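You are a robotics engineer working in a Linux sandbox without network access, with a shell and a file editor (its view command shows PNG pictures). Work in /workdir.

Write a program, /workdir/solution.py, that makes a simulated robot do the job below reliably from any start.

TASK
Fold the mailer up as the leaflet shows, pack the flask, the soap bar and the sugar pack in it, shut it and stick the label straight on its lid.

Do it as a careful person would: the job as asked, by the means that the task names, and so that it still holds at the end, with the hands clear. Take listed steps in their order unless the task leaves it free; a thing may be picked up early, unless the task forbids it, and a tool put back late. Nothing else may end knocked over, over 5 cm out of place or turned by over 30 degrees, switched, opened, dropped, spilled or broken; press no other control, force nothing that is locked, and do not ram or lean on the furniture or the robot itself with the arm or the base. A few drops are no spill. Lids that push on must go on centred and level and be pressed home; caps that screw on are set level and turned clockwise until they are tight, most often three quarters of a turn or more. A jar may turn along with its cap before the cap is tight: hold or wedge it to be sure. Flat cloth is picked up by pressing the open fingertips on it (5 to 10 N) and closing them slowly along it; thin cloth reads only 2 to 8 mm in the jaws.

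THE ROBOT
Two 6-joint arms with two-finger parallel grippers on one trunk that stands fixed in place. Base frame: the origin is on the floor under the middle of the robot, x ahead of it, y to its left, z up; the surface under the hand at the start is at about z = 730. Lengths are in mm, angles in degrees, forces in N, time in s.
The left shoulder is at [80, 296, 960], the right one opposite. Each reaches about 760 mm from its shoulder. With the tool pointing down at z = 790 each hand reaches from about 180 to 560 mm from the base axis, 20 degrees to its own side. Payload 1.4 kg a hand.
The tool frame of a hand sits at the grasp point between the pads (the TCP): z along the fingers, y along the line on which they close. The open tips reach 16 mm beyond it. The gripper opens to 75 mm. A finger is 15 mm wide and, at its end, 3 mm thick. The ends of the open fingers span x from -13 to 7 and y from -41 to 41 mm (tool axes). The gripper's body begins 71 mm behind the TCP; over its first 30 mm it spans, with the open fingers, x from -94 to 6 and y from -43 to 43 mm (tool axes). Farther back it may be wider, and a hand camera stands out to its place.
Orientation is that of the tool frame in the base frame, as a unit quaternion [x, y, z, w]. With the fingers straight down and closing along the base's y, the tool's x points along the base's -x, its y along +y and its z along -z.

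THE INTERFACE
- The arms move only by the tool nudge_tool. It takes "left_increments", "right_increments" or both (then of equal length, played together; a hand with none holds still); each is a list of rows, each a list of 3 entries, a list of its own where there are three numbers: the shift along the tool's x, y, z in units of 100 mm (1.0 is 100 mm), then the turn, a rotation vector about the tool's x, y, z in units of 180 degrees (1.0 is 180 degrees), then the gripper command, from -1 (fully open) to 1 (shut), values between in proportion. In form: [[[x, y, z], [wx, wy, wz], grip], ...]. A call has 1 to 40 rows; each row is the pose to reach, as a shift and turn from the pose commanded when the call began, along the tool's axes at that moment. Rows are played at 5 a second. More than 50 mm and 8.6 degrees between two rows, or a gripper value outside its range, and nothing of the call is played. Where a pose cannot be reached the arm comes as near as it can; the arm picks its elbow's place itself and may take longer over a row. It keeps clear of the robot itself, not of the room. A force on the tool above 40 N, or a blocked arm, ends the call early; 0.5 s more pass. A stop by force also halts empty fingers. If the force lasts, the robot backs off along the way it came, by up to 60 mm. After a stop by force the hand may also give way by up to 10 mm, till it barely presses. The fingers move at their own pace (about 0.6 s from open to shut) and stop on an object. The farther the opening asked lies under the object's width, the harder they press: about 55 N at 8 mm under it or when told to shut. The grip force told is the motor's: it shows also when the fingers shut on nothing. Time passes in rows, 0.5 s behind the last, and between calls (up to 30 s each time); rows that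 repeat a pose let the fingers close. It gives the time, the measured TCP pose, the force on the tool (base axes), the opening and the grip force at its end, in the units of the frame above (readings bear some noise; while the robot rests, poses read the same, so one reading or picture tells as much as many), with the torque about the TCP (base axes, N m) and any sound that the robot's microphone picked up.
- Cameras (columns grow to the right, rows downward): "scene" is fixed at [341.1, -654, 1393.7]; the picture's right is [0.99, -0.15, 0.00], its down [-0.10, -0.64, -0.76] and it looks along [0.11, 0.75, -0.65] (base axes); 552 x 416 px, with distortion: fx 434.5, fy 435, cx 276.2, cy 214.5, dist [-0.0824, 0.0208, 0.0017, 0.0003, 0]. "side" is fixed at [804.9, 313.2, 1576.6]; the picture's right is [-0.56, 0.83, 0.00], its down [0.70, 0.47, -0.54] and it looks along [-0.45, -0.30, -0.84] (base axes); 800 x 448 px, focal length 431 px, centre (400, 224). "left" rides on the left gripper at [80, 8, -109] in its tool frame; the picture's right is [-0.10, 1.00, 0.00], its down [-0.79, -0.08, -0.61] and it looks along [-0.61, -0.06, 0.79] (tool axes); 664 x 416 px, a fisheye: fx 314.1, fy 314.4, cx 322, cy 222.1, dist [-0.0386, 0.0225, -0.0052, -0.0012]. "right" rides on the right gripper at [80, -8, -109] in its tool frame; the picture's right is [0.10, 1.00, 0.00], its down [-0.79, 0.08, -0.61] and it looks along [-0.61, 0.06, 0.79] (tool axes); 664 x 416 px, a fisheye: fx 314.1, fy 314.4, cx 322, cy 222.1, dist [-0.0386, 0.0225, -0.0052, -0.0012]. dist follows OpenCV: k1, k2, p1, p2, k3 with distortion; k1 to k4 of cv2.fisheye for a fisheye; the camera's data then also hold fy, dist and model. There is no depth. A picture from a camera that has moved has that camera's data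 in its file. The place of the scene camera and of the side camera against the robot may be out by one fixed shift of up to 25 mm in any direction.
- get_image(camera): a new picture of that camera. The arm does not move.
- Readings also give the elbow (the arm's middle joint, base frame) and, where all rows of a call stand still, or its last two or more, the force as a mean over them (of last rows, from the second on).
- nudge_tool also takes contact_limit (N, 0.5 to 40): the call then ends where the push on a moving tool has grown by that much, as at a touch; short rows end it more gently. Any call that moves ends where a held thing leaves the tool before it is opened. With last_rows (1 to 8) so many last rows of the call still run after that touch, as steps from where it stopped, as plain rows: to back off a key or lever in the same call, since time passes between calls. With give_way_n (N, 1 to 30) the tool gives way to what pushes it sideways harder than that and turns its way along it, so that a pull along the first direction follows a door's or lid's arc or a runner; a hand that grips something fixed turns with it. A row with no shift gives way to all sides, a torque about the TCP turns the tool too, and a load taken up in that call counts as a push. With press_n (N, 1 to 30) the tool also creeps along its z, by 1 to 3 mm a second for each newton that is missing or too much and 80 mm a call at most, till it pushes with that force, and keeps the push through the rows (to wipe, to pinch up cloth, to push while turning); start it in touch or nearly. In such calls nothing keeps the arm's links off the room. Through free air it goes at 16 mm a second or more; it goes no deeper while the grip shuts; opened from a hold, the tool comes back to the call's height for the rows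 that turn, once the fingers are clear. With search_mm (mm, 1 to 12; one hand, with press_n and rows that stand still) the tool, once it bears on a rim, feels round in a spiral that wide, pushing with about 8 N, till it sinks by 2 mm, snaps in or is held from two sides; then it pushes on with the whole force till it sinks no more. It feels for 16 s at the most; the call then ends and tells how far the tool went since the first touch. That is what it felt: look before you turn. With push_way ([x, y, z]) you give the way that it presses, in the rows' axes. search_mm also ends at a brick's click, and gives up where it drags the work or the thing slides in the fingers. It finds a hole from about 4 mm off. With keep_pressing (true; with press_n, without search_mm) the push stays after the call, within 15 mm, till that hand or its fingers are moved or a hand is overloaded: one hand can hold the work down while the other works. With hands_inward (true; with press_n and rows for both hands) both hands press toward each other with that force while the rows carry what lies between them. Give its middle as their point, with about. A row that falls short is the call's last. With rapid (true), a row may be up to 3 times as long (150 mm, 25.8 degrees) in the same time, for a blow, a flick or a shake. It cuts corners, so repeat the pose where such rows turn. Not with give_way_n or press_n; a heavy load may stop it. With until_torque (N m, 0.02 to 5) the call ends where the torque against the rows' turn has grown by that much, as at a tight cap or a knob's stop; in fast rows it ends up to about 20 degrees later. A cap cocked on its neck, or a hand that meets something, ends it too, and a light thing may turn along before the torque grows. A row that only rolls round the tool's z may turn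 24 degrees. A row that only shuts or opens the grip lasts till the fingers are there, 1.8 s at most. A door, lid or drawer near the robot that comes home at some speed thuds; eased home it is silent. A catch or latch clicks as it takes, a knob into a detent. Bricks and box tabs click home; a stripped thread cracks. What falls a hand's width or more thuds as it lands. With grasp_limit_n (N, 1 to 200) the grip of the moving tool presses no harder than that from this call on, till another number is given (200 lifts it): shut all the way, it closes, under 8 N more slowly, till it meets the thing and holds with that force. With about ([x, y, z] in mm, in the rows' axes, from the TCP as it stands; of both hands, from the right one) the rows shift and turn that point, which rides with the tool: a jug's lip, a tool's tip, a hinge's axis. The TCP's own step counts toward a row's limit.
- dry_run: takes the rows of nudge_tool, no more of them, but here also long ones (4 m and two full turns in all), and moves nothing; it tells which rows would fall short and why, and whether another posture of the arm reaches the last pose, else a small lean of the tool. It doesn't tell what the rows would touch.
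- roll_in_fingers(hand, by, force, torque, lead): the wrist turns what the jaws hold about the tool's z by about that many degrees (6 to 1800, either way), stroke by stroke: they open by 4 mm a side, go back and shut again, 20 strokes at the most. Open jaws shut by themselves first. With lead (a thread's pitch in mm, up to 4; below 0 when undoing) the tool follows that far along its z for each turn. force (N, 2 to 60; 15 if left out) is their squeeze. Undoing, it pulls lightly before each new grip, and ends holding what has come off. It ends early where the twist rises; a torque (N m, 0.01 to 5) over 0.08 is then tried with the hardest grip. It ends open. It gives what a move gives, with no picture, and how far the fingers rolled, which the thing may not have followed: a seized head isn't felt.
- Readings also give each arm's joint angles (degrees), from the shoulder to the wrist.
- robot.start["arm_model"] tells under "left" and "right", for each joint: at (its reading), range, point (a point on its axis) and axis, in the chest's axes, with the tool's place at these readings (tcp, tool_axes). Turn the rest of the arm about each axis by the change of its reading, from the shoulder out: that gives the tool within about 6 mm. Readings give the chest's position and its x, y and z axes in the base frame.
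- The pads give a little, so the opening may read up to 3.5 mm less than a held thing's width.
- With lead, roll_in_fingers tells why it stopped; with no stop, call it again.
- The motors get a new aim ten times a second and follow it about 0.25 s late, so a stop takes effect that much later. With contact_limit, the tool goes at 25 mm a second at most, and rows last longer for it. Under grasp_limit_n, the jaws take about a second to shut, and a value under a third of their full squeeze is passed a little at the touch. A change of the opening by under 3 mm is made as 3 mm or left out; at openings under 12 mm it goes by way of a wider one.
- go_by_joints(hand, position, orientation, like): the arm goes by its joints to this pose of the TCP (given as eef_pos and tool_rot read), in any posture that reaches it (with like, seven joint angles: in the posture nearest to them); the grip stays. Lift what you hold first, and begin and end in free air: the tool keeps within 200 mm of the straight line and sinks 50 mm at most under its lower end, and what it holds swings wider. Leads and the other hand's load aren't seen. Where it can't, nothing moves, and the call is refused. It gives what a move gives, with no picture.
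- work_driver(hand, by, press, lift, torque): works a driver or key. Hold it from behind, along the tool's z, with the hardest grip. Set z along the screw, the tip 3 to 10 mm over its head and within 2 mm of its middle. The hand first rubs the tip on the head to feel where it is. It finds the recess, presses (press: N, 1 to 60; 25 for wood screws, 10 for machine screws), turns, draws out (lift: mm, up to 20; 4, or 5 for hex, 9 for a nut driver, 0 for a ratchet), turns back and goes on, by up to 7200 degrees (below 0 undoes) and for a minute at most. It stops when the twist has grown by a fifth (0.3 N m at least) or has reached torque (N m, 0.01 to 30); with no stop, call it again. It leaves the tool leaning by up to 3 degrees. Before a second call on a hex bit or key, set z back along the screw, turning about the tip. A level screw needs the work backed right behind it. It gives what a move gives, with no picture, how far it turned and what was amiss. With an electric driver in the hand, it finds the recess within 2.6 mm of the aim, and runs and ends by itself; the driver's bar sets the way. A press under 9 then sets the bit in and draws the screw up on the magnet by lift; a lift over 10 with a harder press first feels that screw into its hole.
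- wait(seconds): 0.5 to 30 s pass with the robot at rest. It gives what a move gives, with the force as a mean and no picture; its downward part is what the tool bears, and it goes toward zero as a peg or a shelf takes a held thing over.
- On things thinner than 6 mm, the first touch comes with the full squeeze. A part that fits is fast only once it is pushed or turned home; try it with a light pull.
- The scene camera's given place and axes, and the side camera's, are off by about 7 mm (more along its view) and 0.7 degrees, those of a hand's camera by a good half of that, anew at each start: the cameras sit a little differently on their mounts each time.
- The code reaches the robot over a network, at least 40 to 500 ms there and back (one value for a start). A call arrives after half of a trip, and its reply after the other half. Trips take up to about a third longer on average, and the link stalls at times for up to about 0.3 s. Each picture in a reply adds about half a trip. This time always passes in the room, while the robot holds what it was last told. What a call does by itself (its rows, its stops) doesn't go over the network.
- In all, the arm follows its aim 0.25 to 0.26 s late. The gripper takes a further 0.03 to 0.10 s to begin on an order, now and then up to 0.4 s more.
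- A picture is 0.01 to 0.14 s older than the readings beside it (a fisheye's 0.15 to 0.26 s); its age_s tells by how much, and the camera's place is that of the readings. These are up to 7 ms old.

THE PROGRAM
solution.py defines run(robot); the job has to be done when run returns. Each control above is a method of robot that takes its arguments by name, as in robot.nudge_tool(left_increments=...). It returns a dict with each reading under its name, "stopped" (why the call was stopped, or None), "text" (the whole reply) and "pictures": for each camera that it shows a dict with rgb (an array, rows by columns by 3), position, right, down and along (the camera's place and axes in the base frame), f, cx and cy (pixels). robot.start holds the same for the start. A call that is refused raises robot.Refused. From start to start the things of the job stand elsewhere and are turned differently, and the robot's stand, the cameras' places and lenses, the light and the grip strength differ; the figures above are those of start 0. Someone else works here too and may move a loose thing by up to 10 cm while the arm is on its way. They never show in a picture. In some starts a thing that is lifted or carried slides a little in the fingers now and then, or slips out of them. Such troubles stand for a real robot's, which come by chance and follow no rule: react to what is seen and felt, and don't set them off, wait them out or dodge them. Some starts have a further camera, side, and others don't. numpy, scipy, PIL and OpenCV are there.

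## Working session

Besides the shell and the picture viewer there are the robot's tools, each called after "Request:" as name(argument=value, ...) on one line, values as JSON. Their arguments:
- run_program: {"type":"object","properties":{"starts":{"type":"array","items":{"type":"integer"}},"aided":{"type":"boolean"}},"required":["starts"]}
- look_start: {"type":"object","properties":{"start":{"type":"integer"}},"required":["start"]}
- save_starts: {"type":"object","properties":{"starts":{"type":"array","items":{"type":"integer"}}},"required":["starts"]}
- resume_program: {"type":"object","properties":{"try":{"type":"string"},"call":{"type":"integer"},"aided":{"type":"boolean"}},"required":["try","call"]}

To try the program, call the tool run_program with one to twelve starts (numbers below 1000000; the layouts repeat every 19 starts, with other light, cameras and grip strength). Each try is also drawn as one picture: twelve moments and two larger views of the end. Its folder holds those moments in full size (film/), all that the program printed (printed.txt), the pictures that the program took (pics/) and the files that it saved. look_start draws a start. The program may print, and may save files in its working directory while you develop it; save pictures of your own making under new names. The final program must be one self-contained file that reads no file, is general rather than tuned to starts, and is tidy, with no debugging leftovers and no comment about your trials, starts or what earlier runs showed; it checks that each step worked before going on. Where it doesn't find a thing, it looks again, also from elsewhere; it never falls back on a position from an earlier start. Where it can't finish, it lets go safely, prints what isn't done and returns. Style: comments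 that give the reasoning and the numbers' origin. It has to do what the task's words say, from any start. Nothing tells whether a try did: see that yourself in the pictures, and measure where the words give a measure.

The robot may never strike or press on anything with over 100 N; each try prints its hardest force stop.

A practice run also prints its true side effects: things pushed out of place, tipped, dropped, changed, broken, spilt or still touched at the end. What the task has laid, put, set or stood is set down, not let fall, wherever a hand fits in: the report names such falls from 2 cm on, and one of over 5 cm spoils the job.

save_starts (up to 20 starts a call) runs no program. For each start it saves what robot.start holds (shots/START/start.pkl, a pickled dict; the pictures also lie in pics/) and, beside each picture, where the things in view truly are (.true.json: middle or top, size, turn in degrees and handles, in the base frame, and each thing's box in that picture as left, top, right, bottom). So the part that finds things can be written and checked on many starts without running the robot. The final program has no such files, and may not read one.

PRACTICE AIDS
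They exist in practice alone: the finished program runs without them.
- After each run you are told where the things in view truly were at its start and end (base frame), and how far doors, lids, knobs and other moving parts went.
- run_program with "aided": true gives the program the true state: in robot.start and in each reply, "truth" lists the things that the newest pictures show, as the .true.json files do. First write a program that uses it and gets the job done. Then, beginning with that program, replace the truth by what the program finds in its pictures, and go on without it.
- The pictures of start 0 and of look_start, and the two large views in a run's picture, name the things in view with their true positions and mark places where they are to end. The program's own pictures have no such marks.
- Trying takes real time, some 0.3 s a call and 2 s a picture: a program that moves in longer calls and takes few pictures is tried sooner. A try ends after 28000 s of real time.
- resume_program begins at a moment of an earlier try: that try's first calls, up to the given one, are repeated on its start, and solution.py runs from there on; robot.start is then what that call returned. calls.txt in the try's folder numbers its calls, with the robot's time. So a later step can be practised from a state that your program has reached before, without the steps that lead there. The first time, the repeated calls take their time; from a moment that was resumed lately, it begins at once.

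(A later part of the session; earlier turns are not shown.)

```bash
cd /workdir && cat src/base.py src/cam.py src/model.py src/arm.py
```

```text
import contextlib
import copy
import re

import cv2
import numpy as np
from scipy.ndimage import gaussian_filter1d
from scipy.optimize import least_squares
from scipy.spatial import cKDTree
from scipy.spatial.distance import cdist
from scipy.spatial.transform import Rotation

HANDS = ('left', 'right')
TABLE = 730.0
TIP = np.array([0, 0, 16.0])           # between the fingers' ends, in the tool frame
DOWN = np.diag([-1.0, 1.0, -1.0])      # tool pointing down, camera towards the robot


class Failure(Exception):
    """A step could not be done or did not hold."""


# ---------------------------------------------------------------- geometry

def from_rotvec(w):
    return cv2.Rodrigues(np.asarray(w, float))[0]


def rotvec(R):
    return Rotation.from_matrix(R).as_rotvec()


def rot(axis, deg):
    return from_rotvec(np.eye(3)['xyz'.index(axis)] * np.radians(deg))


def pose(p=(0, 0, 0), R=None):
    T = np.eye(4)
    T[:3, 3] = p
    if R is not None:
        T[:3, :3] = R
    return T


def twist(v):
    """A small pose from a shift (mm) and a rotation vector (degrees)."""
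    return pose(v[:3], from_rotvec(np.radians(v[3:])))


def untwist(T):
    return np.r_[T[:3, 3], np.degrees(rotvec(T[:3, :3]))]


def turn_about(point, axis, deg):
    R = from_rotvec(np.asarray(axis, float) * np.radians(deg))
    return pose(point - R @ point, R)


def inv(T):
    return pose(-T[:3, :3].T @ T[:3, 3], T[:3, :3].T)


def apply(T, pts):
    return np.asarray(pts, float) @ T[:3, :3].T + T[:3, 3]


def unit(v):
    v = np.asarray(v, float)
    return v / (np.linalg.norm(v, axis=-1, keepdims=True) + 1e-12)


def between(A, B, t):
    R = A[:3, :3] @ from_rotvec(t * rotvec(A[:3, :3].T @ B[:3, :3]))
    return pose(A[:3, 3] + t * (B[:3, 3] - A[:3, 3]), R)


def gap(A, B):
    """Distance (mm) and angle (degrees) between two poses."""
    cosine = (np.trace(A[:3, :3].T @ B[:3, :3]) - 1) / 2
    return np.linalg.norm(A[:3, 3] - B[:3, 3]), np.degrees(np.arccos(np.clip(cosine, -1, 1)))


def yaw(T):
    return np.degrees(np.arctan2(T[1, 0], T[0, 0]))


def wrap(deg):
    return (deg + 180) % 360 - 180


def cos(deg):
    return np.cos(np.radians(deg))


def sin(deg):
    return np.sin(np.radians(deg))


def upright(bearing, pitch=0.0, lean=0.0):
    """A hand's orientation. Its camera side points to this bearing (0 is x) and is
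    lowered by pitch; lean then tips the whole hand about that bearing, to the right as seen along it."""
    return rot('z', bearing) @ rot('x', lean) @ rot('y', pitch) @ np.diag([1.0, -1.0, -1.0])


class Picture:
    """One camera picture with its lens; T is the camera's pose (x right, y down, z along)."""

    def __init__(self, name, data):
        self.name = name
        self.rgb = np.ascontiguousarray(data['rgb'])
        self.f = np.array([data['f'], data.get('fy', data['f'])], float)
        self.c = np.array([data['cx'], data['cy']], float)
        self.model = data.get('model', 'pinhole')
        self.dist = np.array(data.get('dist', np.zeros(5)), float)
        axes = np.array([data['right'], data['down'], data['along']], float).T
        self.given = pose(data['position'], Rotation.from_matrix(axes).as_matrix())
        self.T = self.given
        self.size = np.array(self.rgb.shape[1::-1])

    def pixels(self, pts):
        """Pixels of points given in the camera's frame, and which of them fall in the picture."""
        x, y, z = np.moveaxis(pts, -1, 0)
        k = self.dist
        if self.model == 'fisheye':
            r = np.hypot(x, y) + 1e-9
            t = np.arctan2(r, z)
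            ok = t < 1.08
            t2 = np.minimum(t, 1.5) ** 2
            s = t * (1 + t2 * (k[0] + t2 * (k[1] + t2 * (k[2] + t2 * k[3])))) / r
            uv = np.stack([x * s, y * s], -1)
        else:
            ok = z > 10
            x, y = x / np.maximum(z, 10), y / np.maximum(z, 10)
            r2 = np.minimum(x * x + y * y, 1.5)
            s = 1 + r2 * (k[0] + r2 * (k[1] + r2 * k[4]))
            uv = np.stack([x * s + 2 * k[2] * x * y + k[3] * (r2 + 2 * x * x),
                           y * s + k[2] * (r2 + 2 * y * y) + 2 * k[3] * x * y], -1)
        uv = uv * self.f + self.c
        return uv, ok & np.all((uv >= 0) & (uv <= self.size - 1), -1)

    def project(self, pts, T=None):
        return self.pixels(apply(inv(self.T if T is None else T), pts))

    def rays(self, uv):
        """Unit rays, in the camera's frame, through these pixels."""
        d = (np.asarray(uv, float) - self.c) / self.f
        k = self.dist
        if self.model == 'fisheye':
            r = np.linalg.norm(d, axis=-1) + 1e-9
            t = r.copy()
            for _ in range(6):
                t2 = t * t
                t = r / (1 + t2 * (k[0] + t2 * (k[1] + t2 * (k[2] + t2 * k[3]))))
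            return np.concatenate([d * (np.sin(t) / r)[..., None], np.cos(t)[..., None]], -1)
        p = np.concatenate([d, np.ones(d.shape[:-1] + (1,))], -1)
        for _ in range(6):
            p[..., :2] -= ((self.pixels(p * 100)[0] - self.c) / self.f - d)
        return p / np.linalg.norm(p, axis=-1, keepdims=True)

    def on_plane(self, uv, z):
        """Where the rays through these pixels meet the level plane at height z."""
        d = self.rays(uv) @ self.T[:3, :3].T
        return self.T[:3, 3] + d * ((z - self.T[2, 3]) / np.minimum(d[..., 2:], -1e-3))

    def sample(self, pts, image=None):
        """The picture's colours at a grid of base-frame points, and which of them it shows."""
        uv, ok = self.project(pts)
        uv = uv.astype(np.float32)
        return cv2.remap(self.rgb if image is None else image, uv[..., 0], uv[..., 1], cv2.INTER_LINEAR), ok


# ---------------------------------------------------------------- the mailer
# Mailer frame: origin under the middle of the floor panel, X to the right, Y to the back, Z up.
# Outlines are those of the flat blank in mm, measured in rectified close-up pictures.

CARD = 3.0


class Panel:
    """A rigid piece of the blank, hinged to its parent along a crease."""

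    def __init__(self, parent, at, out, outline):
        self.parent = parent
        self.out = np.array([*out, 0.0])                 # from the crease into the panel
        self.at = self.out * at + [0, 0, CARD / 2]       # a point on the crease
        self.axis = np.cross(self.out, [0, 0, 1.0])      # a positive turn raises the panel
        self.outline = np.array(outline, float)
        if cv2.contourArea(self.outline.astype(np.float32), True) < 0:
            self.outline = self.outline[::-1]


def make_panels():
    def across(half):
        return half + [(-x, y) for x, y in half[::-1]]

    def along(half):
        return half + [(x, -y) for x, y in half[::-1]]

    panels = {
        'floor': Panel(None, 0, (0, 1), across([(103.3, -59), (103.3, 59)])),
        'front': Panel('floor', 59, (0, -1), across([(100.7, -59), (100.7, -122), (11, -122), (7.7, -114.3), (1, -111.1)])),
        'back': Panel('floor', 59, (0, 1), across([(100.7, 59), (100.7, 122)])),
        'lid': Panel('back', 122, (0, 1), across([(93.2, 122), (93.2, 237.3)])),
        'tuck': Panel('lid', 237.3, (0, 1), across([(88.3, 237.3), (88.3, 274.8), (85.6, 284.7), (78.4, 292), (68.4, 294.6)])),
    }
    ear = [(100.7, 62.3), (151.3, 62.3), (155.3, 66.2), (155.3, 104.2), (130.4, 118), (100.7, 119.8)]
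    wing = [(93.2, 125), (99.2, 125.5), (111.1, 130.4), (129, 147.3), (146.6, 173.1), (146.6, 211.5), (93.2, 230.6)]
    for side, s in (('left', -1), ('right', 1)):
        for name, parent, at, outline in (
                ('front ear', 'front', 99.9, [(x, -y) for x, y in ear]),
                ('back ear', 'back', 99.9, ear),
                ('wing', 'lid', 92.1, wing),
                ('outer', 'floor', 103.3, along([(103.3, 60.5), (166.3, 60.5)])),
                ('top', side + ' outer', 166.3, along([(166.3, 56.5), (173.1, 56.4)])),
                ('inner', side + ' top', 173.1, along([(173.1, 56.4), (235, 53.4)]))):
            panels[side + ' ' + name] = Panel(parent, at, (s, 0), [(s * x, y) for x, y in outline])
    return panels


PANELS = make_panels()
CREASES = list(PANELS)[1:]
SLOTS = [[(sx * x, sy * y) for x, y in ((95, 18.6), (95, 43.4), (99.5, 43.4), (99.5, 18.6))]
         for sx in (-1, 1) for sy in (-1, 1)]


def panel_poses(M, angles):
    """Where each panel's flat outline has got to, for the mailer's pose and its crease angles."""
    poses = {'floor': M}
    for name in CREASES:
        p = PANELS[name]
        poses[name] = poses[p.parent] @ turn_about(p.at, p.axis, angles.get(name, 0.0))
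    return poses


def inside(polygon, pts):
    """Even-odd test of many points against one polygon."""
    x, y = pts[..., 0], pts[..., 1]
    result = np.zeros(x.shape, bool)
    for (x0, y0), (x1, y1) in zip(polygon, np.roll(polygon, -1, 0)):
        if y0 != y1:
            result ^= ((y0 > y) != (y1 > y)) & (x < x0 + (y - y0) * (x1 - x0) / (y1 - y0))
    return result


def make_edges(step=4.0):
    """Points along all panel borders: panel number, place, outward normal."""
    rows = []
    for k, (name, panel) in enumerate(PANELS.items()):
        loops = [panel.outline]
        if name == 'floor':
            loops += [Panel(None, 0, (0, 1), slot).outline[::-1] for slot in SLOTS]
        for loop in loops:
            for a, b in zip(loop, np.roll(loop, -1, 0)):
                length = np.linalg.norm(b - a)
                d = (b - a) / length
                if length > 4:
                    n = max(int(length / step), 1)
                    rows += [[k, *(a + (b - a) * (i + 0.5) / n), d[1], -d[0]] for i in range(n)]
    rows = np.array(rows)
    return rows[:, 0].astype(int), rows[:, 1:3], rows[:, 3:5]


def make_rim(outline, step=25):
    """Points round a panel, close enough together for the fisheye's bent lines."""
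    return np.vstack([np.linspace([*a, CARD / 2], [*b, CARD / 2], int(np.linalg.norm(b - a) / step) + 1, endpoint=False)
                      for a, b in zip(outline, np.roll(outline, -1, 0))])


EDGE_PANEL, EDGE_AT, EDGE_OUT = make_edges()
RIMS = {name: make_rim(panel.outline) for name, panel in PANELS.items()}


def first_hit(poses, eye, pts):
    """For rays from the eye through pts: how far off the nearest panel is met, and which (-1: none)."""
    rays = unit(pts - eye)
    best = np.full(len(pts), np.inf)
    which = np.full(len(pts), -1)
    for k, (name, panel) in enumerate(PANELS.items()):
        T = poses[name]
        e = (eye - T[:3, 3]) @ T[:3, :3]
        d = rays @ T[:3, :3]
        t = ((CARD if e[2] > CARD / 2 else 0) - e[2]) / np.where(np.abs(d[:, 2]) < 1e-9, 1e-9, d[:, 2])
        at = e[:2] + d[:, :2] * t[:, None]
        hit = (t > 0) & (t < best) & inside(panel.outline, at)
        if name == 'floor':
            hit &= ~inside(SLOTS[-1], np.abs(at))
        best[hit], which[hit] = t[hit], k
    return best, which


# ---------------------------------------------------------------- the arms

# What lies between a motor reading and the true pose of hand and camera: name, number of values,
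# their spread. The task gives "some millimetres and mostly 2 to 6 degrees" for their sum.
ARM_ERRORS = (('zero', 6, (1.5, 1.5, 1.5, 3, 3, 3)),     # joint zeros, degrees
              ('gain', 6, 0.7),                          # degrees per radian of travel
              ('sag', 6, (0.01, 0.05, 0.1, 0.6, 0.6, 0.01)),   # degrees per N m of gravity
              ('play', 6, 0.07),                         # degrees behind the motor, beyond 0.1
              ('foot', 6, (6, 6, 4, 0.8, 0.8, 0.01)),    # the arm's mount on the trunk
              ('links', 4, 1.2),                         # mm
              ('mount', 6, (3, 3, 4, 0.4, 0.4, 0.4)))    # the camera on the hand
STIFFNESS = np.array([80, 80, 80, 10, 10, 10])            # N m per radian, from force against lag
STRAIGHT = np.array([0, 0, 90, 0, 90, 0.0])               # upper arm upright, the rest pointing ahead
ARM_SPREAD = np.concatenate([np.broadcast_to(s, n) for _, n, s in ARM_ERRORS])
ARM_SPLIT = np.cumsum([n for _, n, _ in ARM_ERRORS])[:-1]


class Arm:
    """Kinematics of one arm, and what it was last told and last read."""
    USED = [0, 1, 3, 4, 5, 6]       # the model's third joint is a dummy

    def __init__(self, start, hand):
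        self.hand = hand
        model = start['arm_model'][hand]
        chest = np.array(start['chest position'], float)
        self.at = np.array(model['at'])[self.USED]
        self.range = np.array(model['range'])[self.USED]
        self.point = np.array(model['point'])[self.USED] + chest
        self.axis = unit(np.array(model['axis'])[self.USED])
        self.home = pose(model['tcp'] + chest, Rotation.from_matrix(np.array(model['tool_axes']).T).as_matrix())
        self.lens = inv(self.home) @ Picture(hand, start['pictures'][hand]).given
        self.errors = np.zeros(len(ARM_SPREAD))
        self.q = self.at.copy()             # motor readings
        self.told = self.at.copy()          # the command, as joint angles
        self.adrift = True                  # the command is only roughly known
        self.goal = self.at.copy()          # where the last move was meant to end
        self.way = np.zeros(6)              # which way each joint last ran
        # How far each joint stays behind its command, running backwards and forwards (degrees).
        self.lag = np.array([[0.45, 1.55, 1.05, 0.75, 0.78, 0.7], [0.45, 1.25, 0.75, 0.75, 0.78, 0.7]])
        self.opening = self.width = 75.0
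        self.squeeze = 0.0
        self.push = np.zeros(6)             # the part of the command that only makes force
        self.load = np.zeros((0, 3))        # points of what the hand carries, in the tool frame
        self.straight = self.chain(STRAIGHT)

    def chain(self, q):
        T = np.eye(4)
        points, axes = np.empty((6, 3)), np.empty((6, 3))
        for j in range(6):
            points[j] = T[:3, :3] @ self.point[j] + T[:3, 3]
            axes[j] = T[:3, :3] @ self.axis[j]
            T = T @ turn_about(self.point[j], self.axis[j], q[j] - self.at[j])
        return T @ self.home, points, axes

    def read_pose(self, q):
        """The pose that the robot itself reckons for these joint angles."""
        return self.chain(q)[0]

    def true_pose(self, q=None, way=None, errors=None):
        q = self.q if q is None else q
        way = self.way if way is None else way
        zero, gain, sag, play, foot, links, _ = np.split(self.errors if errors is None else errors, ARM_SPLIT)
        T, p, a = self.chain(q)
        # Rough link weights (N) are enough: they only shape the sag, whose size is fitted.
        weights = np.array([0, 12, 10, 4.5, 4, 7.5])
        centres = np.array([p[0], (p[1] + p[2]) / 2, (p[2] + p[3]) / 2, p[4], p[5], apply(T, [-38, 0, -100])])
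        arms = (np.cumsum((weights[:, None] * centres)[::-1], 0)[::-1] - np.cumsum(weights[::-1])[::-1, None] * p) / 1000
        torque = arms[:, 0] * a[:, 1] - arms[:, 1] * a[:, 0]
        T, p, a = self.chain(q + zero + gain * np.radians(q - self.at) + sag * torque - (0.1 + play) * way)
        T[:3, 3] += links[:3] @ unit(p[2:5] - p[1:4]) + links[3] * a[1]
        return pose(p[0]) @ twist(foot) @ pose(-p[0]) @ T

    def camera(self, q=None, way=None, errors=None):
        errors = self.errors if errors is None else errors
        return self.true_pose(q, way, errors) @ self.lens @ twist(errors[-6:])

    def give(self, q, force, point):
        """How far the command has to lie beyond q (degrees) for this point of the tool to exert this force."""
        T, p, a = self.chain(q)
        return np.degrees(np.cross(a, apply(T, point) - p) @ force / 1000 / STIFFNESS)

    def inverse(self, T):
        """Joint angles of the faultless arm for pose T, in closed form: a turning base, three
        parallel joints, and two wrist joints whose axes cross."""
        T0, p, a = self.straight
        wrist = np.array([p[4, 0], p[4, 1], p[5, 2]])
        w = apply(T, apply(inv(T0), wrist)) - p[0]
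        bearing = np.degrees(np.arctan2(w[1], w[0]))
        R = rot('z', -bearing) @ T[:3, :3] @ T0[:3, :3].T
        dip, swing = np.arctan2(-R[2, 0], R[0, 0]), np.arcsin(np.clip(R[1, 0], -1, 1))
        roll = np.arctan2(-R[1, 2], R[1, 1])
        # In the arm's plane, as complex numbers: forwards is real, upwards imaginary.
        upper, fore, last = [complex(d[0], d[2]) for d in (p[2] - p[1], p[3] - p[2], wrist - p[3])]
        to = complex(np.hypot(w[0], w[1]) - (p[1, 0] - p[0, 0]), w[2] - (p[1, 2] - p[0, 2])) - last * np.exp(-1j * dip)
        cosine = (abs(to) ** 2 - abs(upper) ** 2 - abs(fore) ** 2) / (2 * abs(upper * fore))
        bend = np.arccos(np.clip(cosine, -1, 1)) - np.clip(3 * (cosine - 1), 0, 1)      # out of reach: the elbow bends back
        elbow = bend - np.angle(upper / fore)
        shoulder = np.angle((upper + fore * np.exp(-1j * elbow)) / to)
        q = np.degrees([np.radians(bearing) * a[0, 2], shoulder, elbow, dip - shoulder - elbow, swing * a[4, 2], roll * a[5, 0]])
        return wrap(q) + STRAIGHT

    def solve(self, T, rounds=3):
        """Motor angles that truly give pose T; they may lie beyond the joints' ranges."""
        wanted = self.inverse(T)
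        q = wanted - self.errors[:6]
        for _ in range(max(rounds, int(q[2] < 50)) if self.leeway(q) > -10 else 0):      # a stretched elbow magnifies small errors
            q = q + wrap(wanted - self.inverse(self.true_pose(q, 0)))
        return q

    def leeway(self, q):
        """Degrees to the nearest joint limit, less the friction lead; the elbow is straight at 14."""
        return min((q - self.range[:, 0]).min() - 2, (self.range[:, 1] - q).min() - 2, q[2] - 24)

    def take_reading(self, reply):
        q = np.array(reply[self.hand + '_joint angles'], float)[self.USED]
        self.way = np.clip(self.way + (q - self.q) / 0.15, -1, 1)
        self.q = q
        self.width = reply[self.hand + '_grip_width']
        self.squeeze = reply[self.hand + '_grip_force']
        self.force = np.array(reply[self.hand + '_force'], float)
```

```bash
cd /workdir && cat src/shape.py src/track.py
```

```text
# ---------------------------------------------------------------- the room that an arm takes

def lattice(corners, step):
    """Points all over the skin of the solid whose eight corners are given, as a 2 x 2 x 2 array."""
    corners = np.reshape(corners, (2, 2, 2, 3)).astype(float)
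    counts = [int(np.linalg.norm(np.diff(corners, axis=k), axis=-1).max() / step) + 2 for k in range(3)]
    u, v, w = [np.c_[1 - t, t] for t in (np.linspace(0, 1, n) for n in counts)]
    points = np.einsum('ai,bj,ck,ijkd->abcd', u, v, w, corners)
    skin = np.ones(counts, bool)
    skin[1:-1, 1:-1, 1:-1] = False
    return points[skin]


def slab(a, b, step):
    """The solid between two rectangles, each given as z, x from, x to, y from, y to."""
    return lattice([[x, y, z] for z, x0, x1, y0, y1 in (a, b) for x in (x0, x1) for y in (y0, y1)], step)


def finger(step):
    """One finger with its pad at y = 0 (tool axes); measured in the hands' pictures of each other."""
    sections = ((16, -6, 6, 0, 2.5), (-2, -20, 6, 0, 5.5), (-36, -55, 7, 0, 19), (-55, -90, 7, 0, 27))
    return np.vstack([slab(a, b, step * k) for a, b, k in zip(sections, sections[1:], (1, 1.6, 2.2))])


def both(points, opening):
    return np.vstack([(points + [0, opening / 2, 0]) * [1, side, 1] for side in (-1, 1)])


FINGER, ROUGH_FINGER = finger(2.5), finger(9)
PALM = slab((-60, -94, 6, -40, 40), (-85, -94, 6, -43, 43), 18)
UPPER_ARM = 10              # balls
STAND = 150, 886            # the front and the top of the robot's own stand
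GUARDS = 14, 35, 16         # the robot keeps an arm this far from its stand and from the other arm, and a hand from its shoulder


def rod(a, b, radius):
    n = int(np.linalg.norm(np.subtract(a, b)) / max(radius * 0.7, 8)) + 2
    return np.linspace([*a, radius], [*b, radius], n)


def balls(arm, q, opening):
    """The arm as balls (x, y, z, radius), from the fingers to the shoulder, where its motors read it to be."""
    tool, p, axes = arm.chain(q)
    eye = arm.lens[:3, 3]
    hand = np.vstack([np.pad(np.vstack([both(ROUGH_FINGER, opening), PALM, arm.load]), ((0, 0), (0, 1))),
                      rod([-44, 0, -100], [-44, 0, -170], 30), rod([-20, 0, -125], eye + [0, 0, -14], 6),
                      rod(eye + [5, 0, -7], eye + [8, 0, -11], 16)])
    hand[:, :3] = apply(tool, hand[:, :3])
    wrist = apply(tool, [-44, 0, -166])
    along = unit(p[3] - p[2])
    knuckle = p[2] + 55 * along + 50 * np.cross(along, axes[2])       # the forearm is cranked upwards
    return np.vstack([hand, rod(wrist, p[4] + unit(p[4] - wrist) * 8, 42), rod(p[4], p[3], 34),
                      rod(p[3], knuckle, 38), rod(knuckle, p[2], 42), np.linspace([*p[2], 42], [*p[1], 42], UPPER_ARM)])


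def placed(arm, q, opening, T=None):
    """The arm's balls where the motors read them, and where they truly are."""
    read = balls(arm, q, opening)
    T, true = arm.true_pose(q, 0) if T is None else T, read.copy()
    true[:-UPPER_ARM, :3] = apply(T @ inv(arm.read_pose(q)), read[:-UPPER_ARM, :3])
    return read, true


def draw_arm(mask, picture, arm):
    """Mark the pixels in which an arm may stand."""
    T = arm.true_pose()
    for part in (*np.split(both(ROUGH_FINGER, arm.width), 2), PALM, PALM * [1, 1.25, 1.2] + [6, 0, 0]):
        uv, ok = picture.project(apply(T, part))
        if ok.any():
            hull = cv2.convexHull(np.int32(uv))
            cv2.fillPoly(mask, [hull], 1)
            cv2.polylines(mask, [hull], True, 1, 14 if picture.name == arm.hand else 6)
    links = placed(arm, arm.q, 0)[1]
    links = links[links[:, 3] > 0]
    uv, _ = picture.project(links[:, :3])
    for centre, (*point, radius) in zip(uv, np.c_[apply(inv(picture.T), links[:, :3]), links[:, 3]]):
        if point[2] > radius:
            cv2.circle(mask, np.int32(centre).tolist(), int(picture.f[0] * radius / np.linalg.norm(point)) + 2, 1, -1)


def distance(a, b):
    """The least gap between two sets of balls, up to 60 mm."""
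    a, b = [one[np.all((one > two.min(0) - 150) & (one < two.max(0) + 150), 1)] for one, two in ((a, b), (b, a))]
    return (cdist(a[:, :3], b[:, :3]) - a[:, 3:] - b[:, 3]).min(initial=60)


class Block:
    """Something that stands on the table: a pose, and its lowest and highest corner in that frame."""

    def __init__(self, T, bounds):
        self.T, (self.low, self.high) = T, np.array(bounds, float)

    def skin(self):
        (x0, y0, z0), (x1, y1, z1) = self.low, self.high
        return slab((z0, x0, x1, y0, y1), (z1, x0, x1, y0, y1), 15)

    def distance(self, points):
        points = apply(inv(self.T), points)
        beyond = np.maximum(points - self.high, [*self.low[:2], -np.inf] - points)     # there is no room underneath
        return np.linalg.norm(np.maximum(beyond, 0), axis=-1) + np.minimum(beyond.max(-1), 0)


def make_grids(step=9):
    grids = {}
    for k, (name, panel) in enumerate(PANELS.items()):
        low, high = panel.outline.min(0), panel.outline.max(0)
        grid = np.mgrid[low[0] + 2:high[0]:step, low[1] + 2:high[1]:step].reshape(2, -1).T
        grid = np.vstack([grid[inside(panel.outline, grid)], EDGE_AT[EDGE_PANEL == k]])
        grids[name] = np.c_[grid, np.full(len(grid), CARD / 2)]
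    return grids


GRIDS = make_grids()


def card_points(M, angles, names=PANELS):
    poses = panel_poses(M, angles)
    return np.vstack([apply(poses[name], GRIDS[name]) for name in names])


# ---------------------------------------------------------------- following the mailer in pictures

def plane(T, xs, ys):
    """A grid of base-frame points in the xy plane of pose T; its rows follow x, its columns y."""
    x, y = np.meshgrid(xs, ys, indexing='ij')
    return apply(T, np.stack([x, y, 0 * x], -1))


def profiles(image, uv, normals, offsets):
    """Image values along a line through each pixel."""
    grid = (uv[:, None] + normals[:, None] * offsets[None, :, None]).astype(np.float32)
    return cv2.remap(image, grid[..., 0], grid[..., 1], cv2.INTER_LINEAR, borderMode=cv2.BORDER_REPLICATE)


CARD_COLOUR, TABLE_COLOUR = np.float32([(190, 161, 117), (124, 128, 118)])      # where they are lit, after white balance


def rough_balance(picture):
    """The gains that give the table its known colour. It fills much of any view, and is colder than what lies on it."""
    colours, seen = picture.sample(plane(pose([0, 0, TABLE]), range(150, 650, 10), range(-550, 550, 10)), cv2.blur(picture.rgb, (3, 3)))
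    colours = colours[seen] + 1.0
    colours = colours[colours[:, 1] > 0.6 * np.percentile(colours[:, 1], 75)]       # leaves out the dark arms
    by_warmth = colours[np.argsort(colours[:, 0] / colours[:, 2])]
    return np.float32(TABLE_COLOUR / np.median(by_warmth[:len(colours) * 2 // 5], 0))


def fine_balance(picture, pts):
    """The further gains that give the card its known colour; it is expected at most of these points."""
    uv, ok = picture.project(pts)
    colours = cv2.blur(picture.colour, (3, 3))[uv[ok, 1].astype(int), uv[ok, 0].astype(int)] + 1.0
    warmth = np.log(colours[:, 0] / colours[:, 2])      # 0.5 for the card, 0.1 for the table and the hands
    colours = colours[(warmth > 0.27) & (warmth < 0.75) & (colours[:, 1] > 55)]
    if len(colours) < 20:
        return np.ones(3, np.float32)
    return np.float32(CARD_COLOUR / np.median(colours[colours[:, 1] >= np.median(colours[:, 1])], 0))


def is_card(colour):
    red, green, blue = np.moveaxis(colour + 3.0, -1, 0)
    return (red > 1.28 * blue) & (red < 2.5 * blue) & (green > 1.08 * blue) & (red > 1.05 * green) & (red < 1.5 * green)


def card_votes(picture):
    """1 where the picture shows card, 0 where an arm is in the way, and else -1."""
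    return np.float32(np.where(is_card(cv2.blur(picture.colour, (3, 3))), 1.0, picture.covered - 1.0))


def silhouette(picture, M, angles):
    """The pixels that the mailer covers."""
    poses = panel_poses(M, angles)
    rims = [apply(poses[name], RIMS[name]) for name in PANELS]
    mask = np.zeros(picture.rgb.shape[:2], np.uint8)
    uv = np.int32(picture.project(np.vstack(rims))[0] * 8)
    for line in np.split(uv, np.cumsum([len(rim) for rim in rims])[:-1]):
        cv2.fillPoly(mask, [line], 1, shift=3)
    return mask


class Tracker:
    """A Kalman filter over the arms' errors, the fixed cameras' errors and the mailer's state."""
    SURE = 0.01     # the spread of what pictures are not to change

    def __init__(self, arms):
        self.arms = arms
        spreads = {'left': ARM_SPREAD, 'right': ARM_SPREAD,
                   'scene': [14, 14, 16, 0.7, 0.7, 0.7], 'mailer': [100, 100, *[self.SURE] * 3, 20, *[self.SURE] * len(CREASES)]}
        ends = np.cumsum([len(s) for s in spreads.values()])
        self.block = {name: np.arange(end - len(s), end) for (name, s), end in zip(spreads.items(), ends)}
        self.adopt(np.zeros(ends[-1]), np.diag(np.concatenate(list(spreads.values())) ** 2))

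    @staticmethod
    def unpack(y):
        M = pose([y[0], y[1], TABLE + y[2]], rot('z', y[5]) @ from_rotvec(np.radians([y[3], y[4], 0])))
        return M, dict(zip(CREASES, y[6:]))

    @property
    def M(self):
        return self.unpack(self.x[self.block['mailer']])[0]

    @property
    def angles(self):
        return self.unpack(self.x[self.block['mailer']])[1]

    def expect(self, index, value, spread):
        """Forget what was known of one number of the state."""
        self.P[index, :] = self.P[:, index] = 0
        self.P[index, index] = spread ** 2
        self.x[index] = value

    def put(self, M):
        """The mailer has been moved to this pose."""
        self.x[self.block['mailer'][[0, 1, 5]]] = *M[:2, 3], yaw(M)

    def loosen(self, moved, changed, spread=3):
        """The mailer may have moved by about so many mm, and these creases are now expected at these angles, give or take the spread."""
        mailer = self.block['mailer']
        self.P[mailer[[0, 1, 5]], mailer[[0, 1, 5]]] += np.array([moved, moved, moved / 2]) ** 2
        for crease, angle in changed.items():
            # A top strip is too narrow for its angle to be seen; it is known by feel.
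            self.expect(mailer[6 + CREASES.index(crease)], angle, self.SURE if 'top' in crease else spread)

    def fix(self, angles):
        self.loosen(0, angles, self.SURE)

    @property
    def loose(self):
        """The angles of the creases that have been folded and are not yet locked."""
        spreads = np.sqrt(np.diag(self.P))[self.block['mailer'][6:]]
        return {name: angle for (name, angle), spread in zip(self.angles.items(), spreads) if spread > 2 * self.SURE}

    def camera(self, picture):
        """The camera's expected pose, and how it changes with the state."""
        name, block = picture.name, self.block[picture.name]
        H = np.zeros((6, len(self.x)))
        if name in HANDS:
            def place(errors):
                return self.arms[name].camera(picture.q, picture.way, errors)
        else:
            def place(errors):
                return picture.given @ twist(errors)
        C = place(self.x[block])
        for i, step in zip(block, np.eye(len(block)) * 0.01):
            H[:, i] = untwist(inv(C) @ place(self.x[block] + step)) / 0.01
        return C, H

    def edge_points(self, y, C, chosen, height):
        """Border points in the camera's frame; y holds the camera's correction and the mailer's state."""
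        poses = np.array(list(panel_poses(*self.unpack(y[6:])).values()))
        T = (inv(C @ twist(y[:6])) @ poses)[EDGE_PANEL[chosen]]
        return np.einsum('nij,nj->ni', T[:, :3], np.c_[EDGE_AT[chosen], height, np.ones(len(chosen))])

    def outline(self, y, C, picture):
        """The border points that should stand against something other than card."""
        poses = panel_poses(*self.unpack(y[6:]))
        T = np.array(list(poses.values()))[EDGE_PANEL]
        camera = C @ twist(y[:6])
        eye = camera[:3, 3]
        above = np.einsum('ni,ni->n', eye - T[:, :3, 3], T[:, :3, 2]) > CARD / 2
        height = np.where(above, CARD, 0)
        pts = np.einsum('nij,nj->ni', T[:, :3], np.c_[EDGE_AT, height, np.ones(len(T))])
        out = np.einsum('nij,nj->ni', T[:, :3, :2], EDGE_OUT)
        uv, ok = picture.project(pts, camera)
        along = unit(picture.project(pts + np.cross(out, T[:, :3, 2]), camera)[0] - uv)
        normal = np.c_[along[:, 1], -along[:, 0]]
        normal *= np.sign(np.einsum('ni,ni->n', picture.project(pts + out, camera)[0] - uv, normal))[:, None]
        reach = np.linalg.norm(pts - eye, axis=1)
        ok &= first_hit(poses, eye, pts - out * 0.5)[0] > reach - 6
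        ok &= first_hit(poses, eye, eye + picture.rays(uv + 2.5 * normal) @ camera[:3, :3].T)[1] < 0
        ok &= ~profiles(picture.covered, uv, normal, np.array([-2.0, 2.0])).any(1)
        chosen = np.flatnonzero(ok)
        return chosen, height[chosen], uv[chosen], normal[chosen]

    @staticmethod
    def find_edges(picture, uv, normal, reach):
        """Offsets (px) along the normals to the nearest strong step from card to something else."""
        limit = np.ceil(reach.max()) + 3
        s = np.arange(-limit, limit + 0.1, 0.5)
        colour = profiles(picture.colour, uv, normal, s)
        red, blue = colour[..., 0], colour[..., 2]
        warmth = (red - blue) / (red + blue + 10)
        drop = -2 * gaussian_filter1d(red - 1.1 * blue, 1.5, axis=1, order=1)
        good = (np.roll(warmth, 5, 1) > 0.16) & (np.roll(warmth, -4, 1) < 0.14) & (np.abs(s) <= reach[:, None])
        good &= profiles(picture.covered, uv, normal, s) == 0
        score = np.where(good, drop, 0) * np.exp(-0.5 * (s / reach[:, None]) ** 2)
        k = np.clip(score.argmax(1), 1, len(s) - 2)
        i = np.arange(len(k))
        a, b, c = drop[i, k - 1], drop[i, k], drop[i, k + 1]
        return s[k] + 0.5 * np.clip(0.5 * (a - c) / np.minimum(a - 2 * b + c, -1e-6), -1, 1), score[i, k] > 3

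    def search(self, pictures, creases):
        """Turn these creases, and shift and turn the mailer unless it is held, till its silhouette best covers
        the card in the pictures. Tells whether that has changed anything."""
        held = any(arm.squeeze > 10 and 1 < arm.width < 20 for arm in self.arms.values())
        free = [6 + CREASES.index(name) for name in creases if name in self.loose] + ([] if held else [0, 1, 5])
        mailer = self.block['mailer']
        y0, y = self.x[mailer], self.x[mailer]
        doubt = np.diag(np.linalg.inv(self.P))[mailer] ** -0.5
        doubt[[0, 1, 5]] = np.hypot(doubt[[0, 1, 5]], (2, 2, 1))
        # A pixel counts by its width in mm, which makes an error of one pixel cost the same in every camera.
        votes = [card_votes(p) * np.float32(np.linalg.norm(p.T[:3, 3] - self.M[:3, 3]) / p.f[0]) for p in pictures]

        def score(y):
            agreement = sum(np.vdot(vote, silhouette(p, *self.unpack(y))) for p, vote in zip(pictures, votes))
            return agreement - 60 * np.log1p(((y - y0) / doubt) ** 2).sum()

        for _ in range(8):
            before = y
            for k in sorted(free):
                steps = np.array([2, 4, 7, 11, 16, 24, 36, 54, 80]) / (2 if k == 5 else 1)
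                trials = [y + step * np.eye(len(y))[k] for step in (*steps, *-steps)]
                y = max([y] + [trial for trial in trials if k < 6 or -8 < trial[k] < 150], key=score)
            if y is before:
                break
        self.x[mailer] = y
        self.P[mailer, mailer] += (y - y0) ** 2
        return np.abs(y - y0).max() > 2

    def update(self, pictures, creases=(), otherwise=None):
        """Take these pictures in, starting from what was expected or, if that fits better, from the other angles given
        or else from the result of a search. Returns how many edge points fit."""
        # Panels that stand get nudged by the hands, so they never become quite certain.
        for name, angle in self.loose.items():
            k = self.block['mailer'][6 + CREASES.index(name)]
            self.P[k, k] += angle > 10 and self.P[k, k] < 6
        trials = [(copy.copy(self), [copy.copy(picture) for picture in pictures]) for _ in range(2)]
        for trial, _ in trials:
            trial.x, trial.P = self.x.copy(), self.P.copy()
        if otherwise:
            trials[1][0].loosen(0, otherwise, 4)
        elif not trials[1][0].search(pictures, creases):
            del trials[1]
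        counts = [sum(map(trial.observe, copies)) for trial, copies in trials]
        # Between two given shapes the silhouette has a say too: 300 pixels weigh as much as an edge point.
        merits = [count + bool(otherwise) * sum(np.vdot(card_votes(p), silhouette(p, trial.M, trial.angles)) for p in copies) / 300
                  for count, (trial, copies) in zip(counts, trials)]
        best = int(merits[-1] > merits[0] + (0 if otherwise else 8))
        self.adopt(trials[best][0].x, trials[best][0].P)
        return counts[best]

    def adopt(self, x, P):
        self.x, self.P = x, (P + P.T) / 2
        for hand in HANDS:
            self.arms[hand].errors = x[self.block[hand]]

    def observe(self, picture):
        """Fit the model's edges to a picture and take the result into the state. Returns the points that fit."""
        name = picture.name
        C, H = self.camera(picture)
        mailer = self.block['mailer']
        H = np.vstack([H, np.eye(len(self.x))[mailer]])
        y0 = np.r_[np.zeros(6), self.x[mailer]]
        prior = H @ self.P @ H.T
        if name in HANDS:
            prior[:6, :6] += np.diag([0.4] * 3 + [0.1] * 3) ** 2      # what the arm model leaves over
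        firmness = np.linalg.inv(prior)
        y, spread = np.r_[untwist(inv(C) @ picture.T), y0[6:]], prior
        for shrink in (1, 0.6, 0.35, 0.2, 0.1, 0.05, 0.02, 0, 0):
            chosen, height, uv, normal = self.outline(y, C, picture)
            if len(chosen) < 10:
                return 0
            J = np.array([np.einsum('ni,ni->n', picture.pixels(self.edge_points(y + d, C, chosen, height))[0] - uv, normal)
                          for d in np.eye(len(y)) * 0.01]).T / 0.01
            doubt = np.sqrt(np.einsum('ni,ij,nj->n', J, prior, J))
            # An edge is found to within a pixel, and the model has it right to within half a millimetre.
            mm = picture.f[0] / np.linalg.norm(self.edge_points(y, C, chosen, height), axis=1)
            blur = np.maximum(1, 0.5 * mm)
            # Beyond 40 mm or 44 pixels, another edge would be taken for this one.
            reach = 2 * np.maximum(shrink * np.minimum(doubt, np.minimum(20 * mm, 22)), blur)
            offset, found = self.find_edges(picture, uv, normal, reach)
            step = np.zeros(len(y))
            for _ in range(6):
                weight = found / (1 + ((offset - J @ step) / (reach / 4)) ** 2) / (reach / 2) ** 2
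                spread = np.linalg.inv(J.T @ (J * weight[:, None]) + firmness)
                step = spread @ (J.T @ (weight * offset) - firmness @ (y - y0))
            y = y + step
        fitting = int(np.sum(found & (np.abs(offset - J @ step) < blur)))
        picture.T = C @ twist(y[:6])
        picture.fit = (fitting, len(chosen), (y - y0) @ firmness @ (y - y0), y[:6])
        if fitting < 0.3 * len(chosen):
            return 0
        gain = self.P @ H.T @ firmness
        self.adopt(self.x + gain @ (y - y0), self.P - gain @ (prior - spread) @ gain.T)
        return fitting
```

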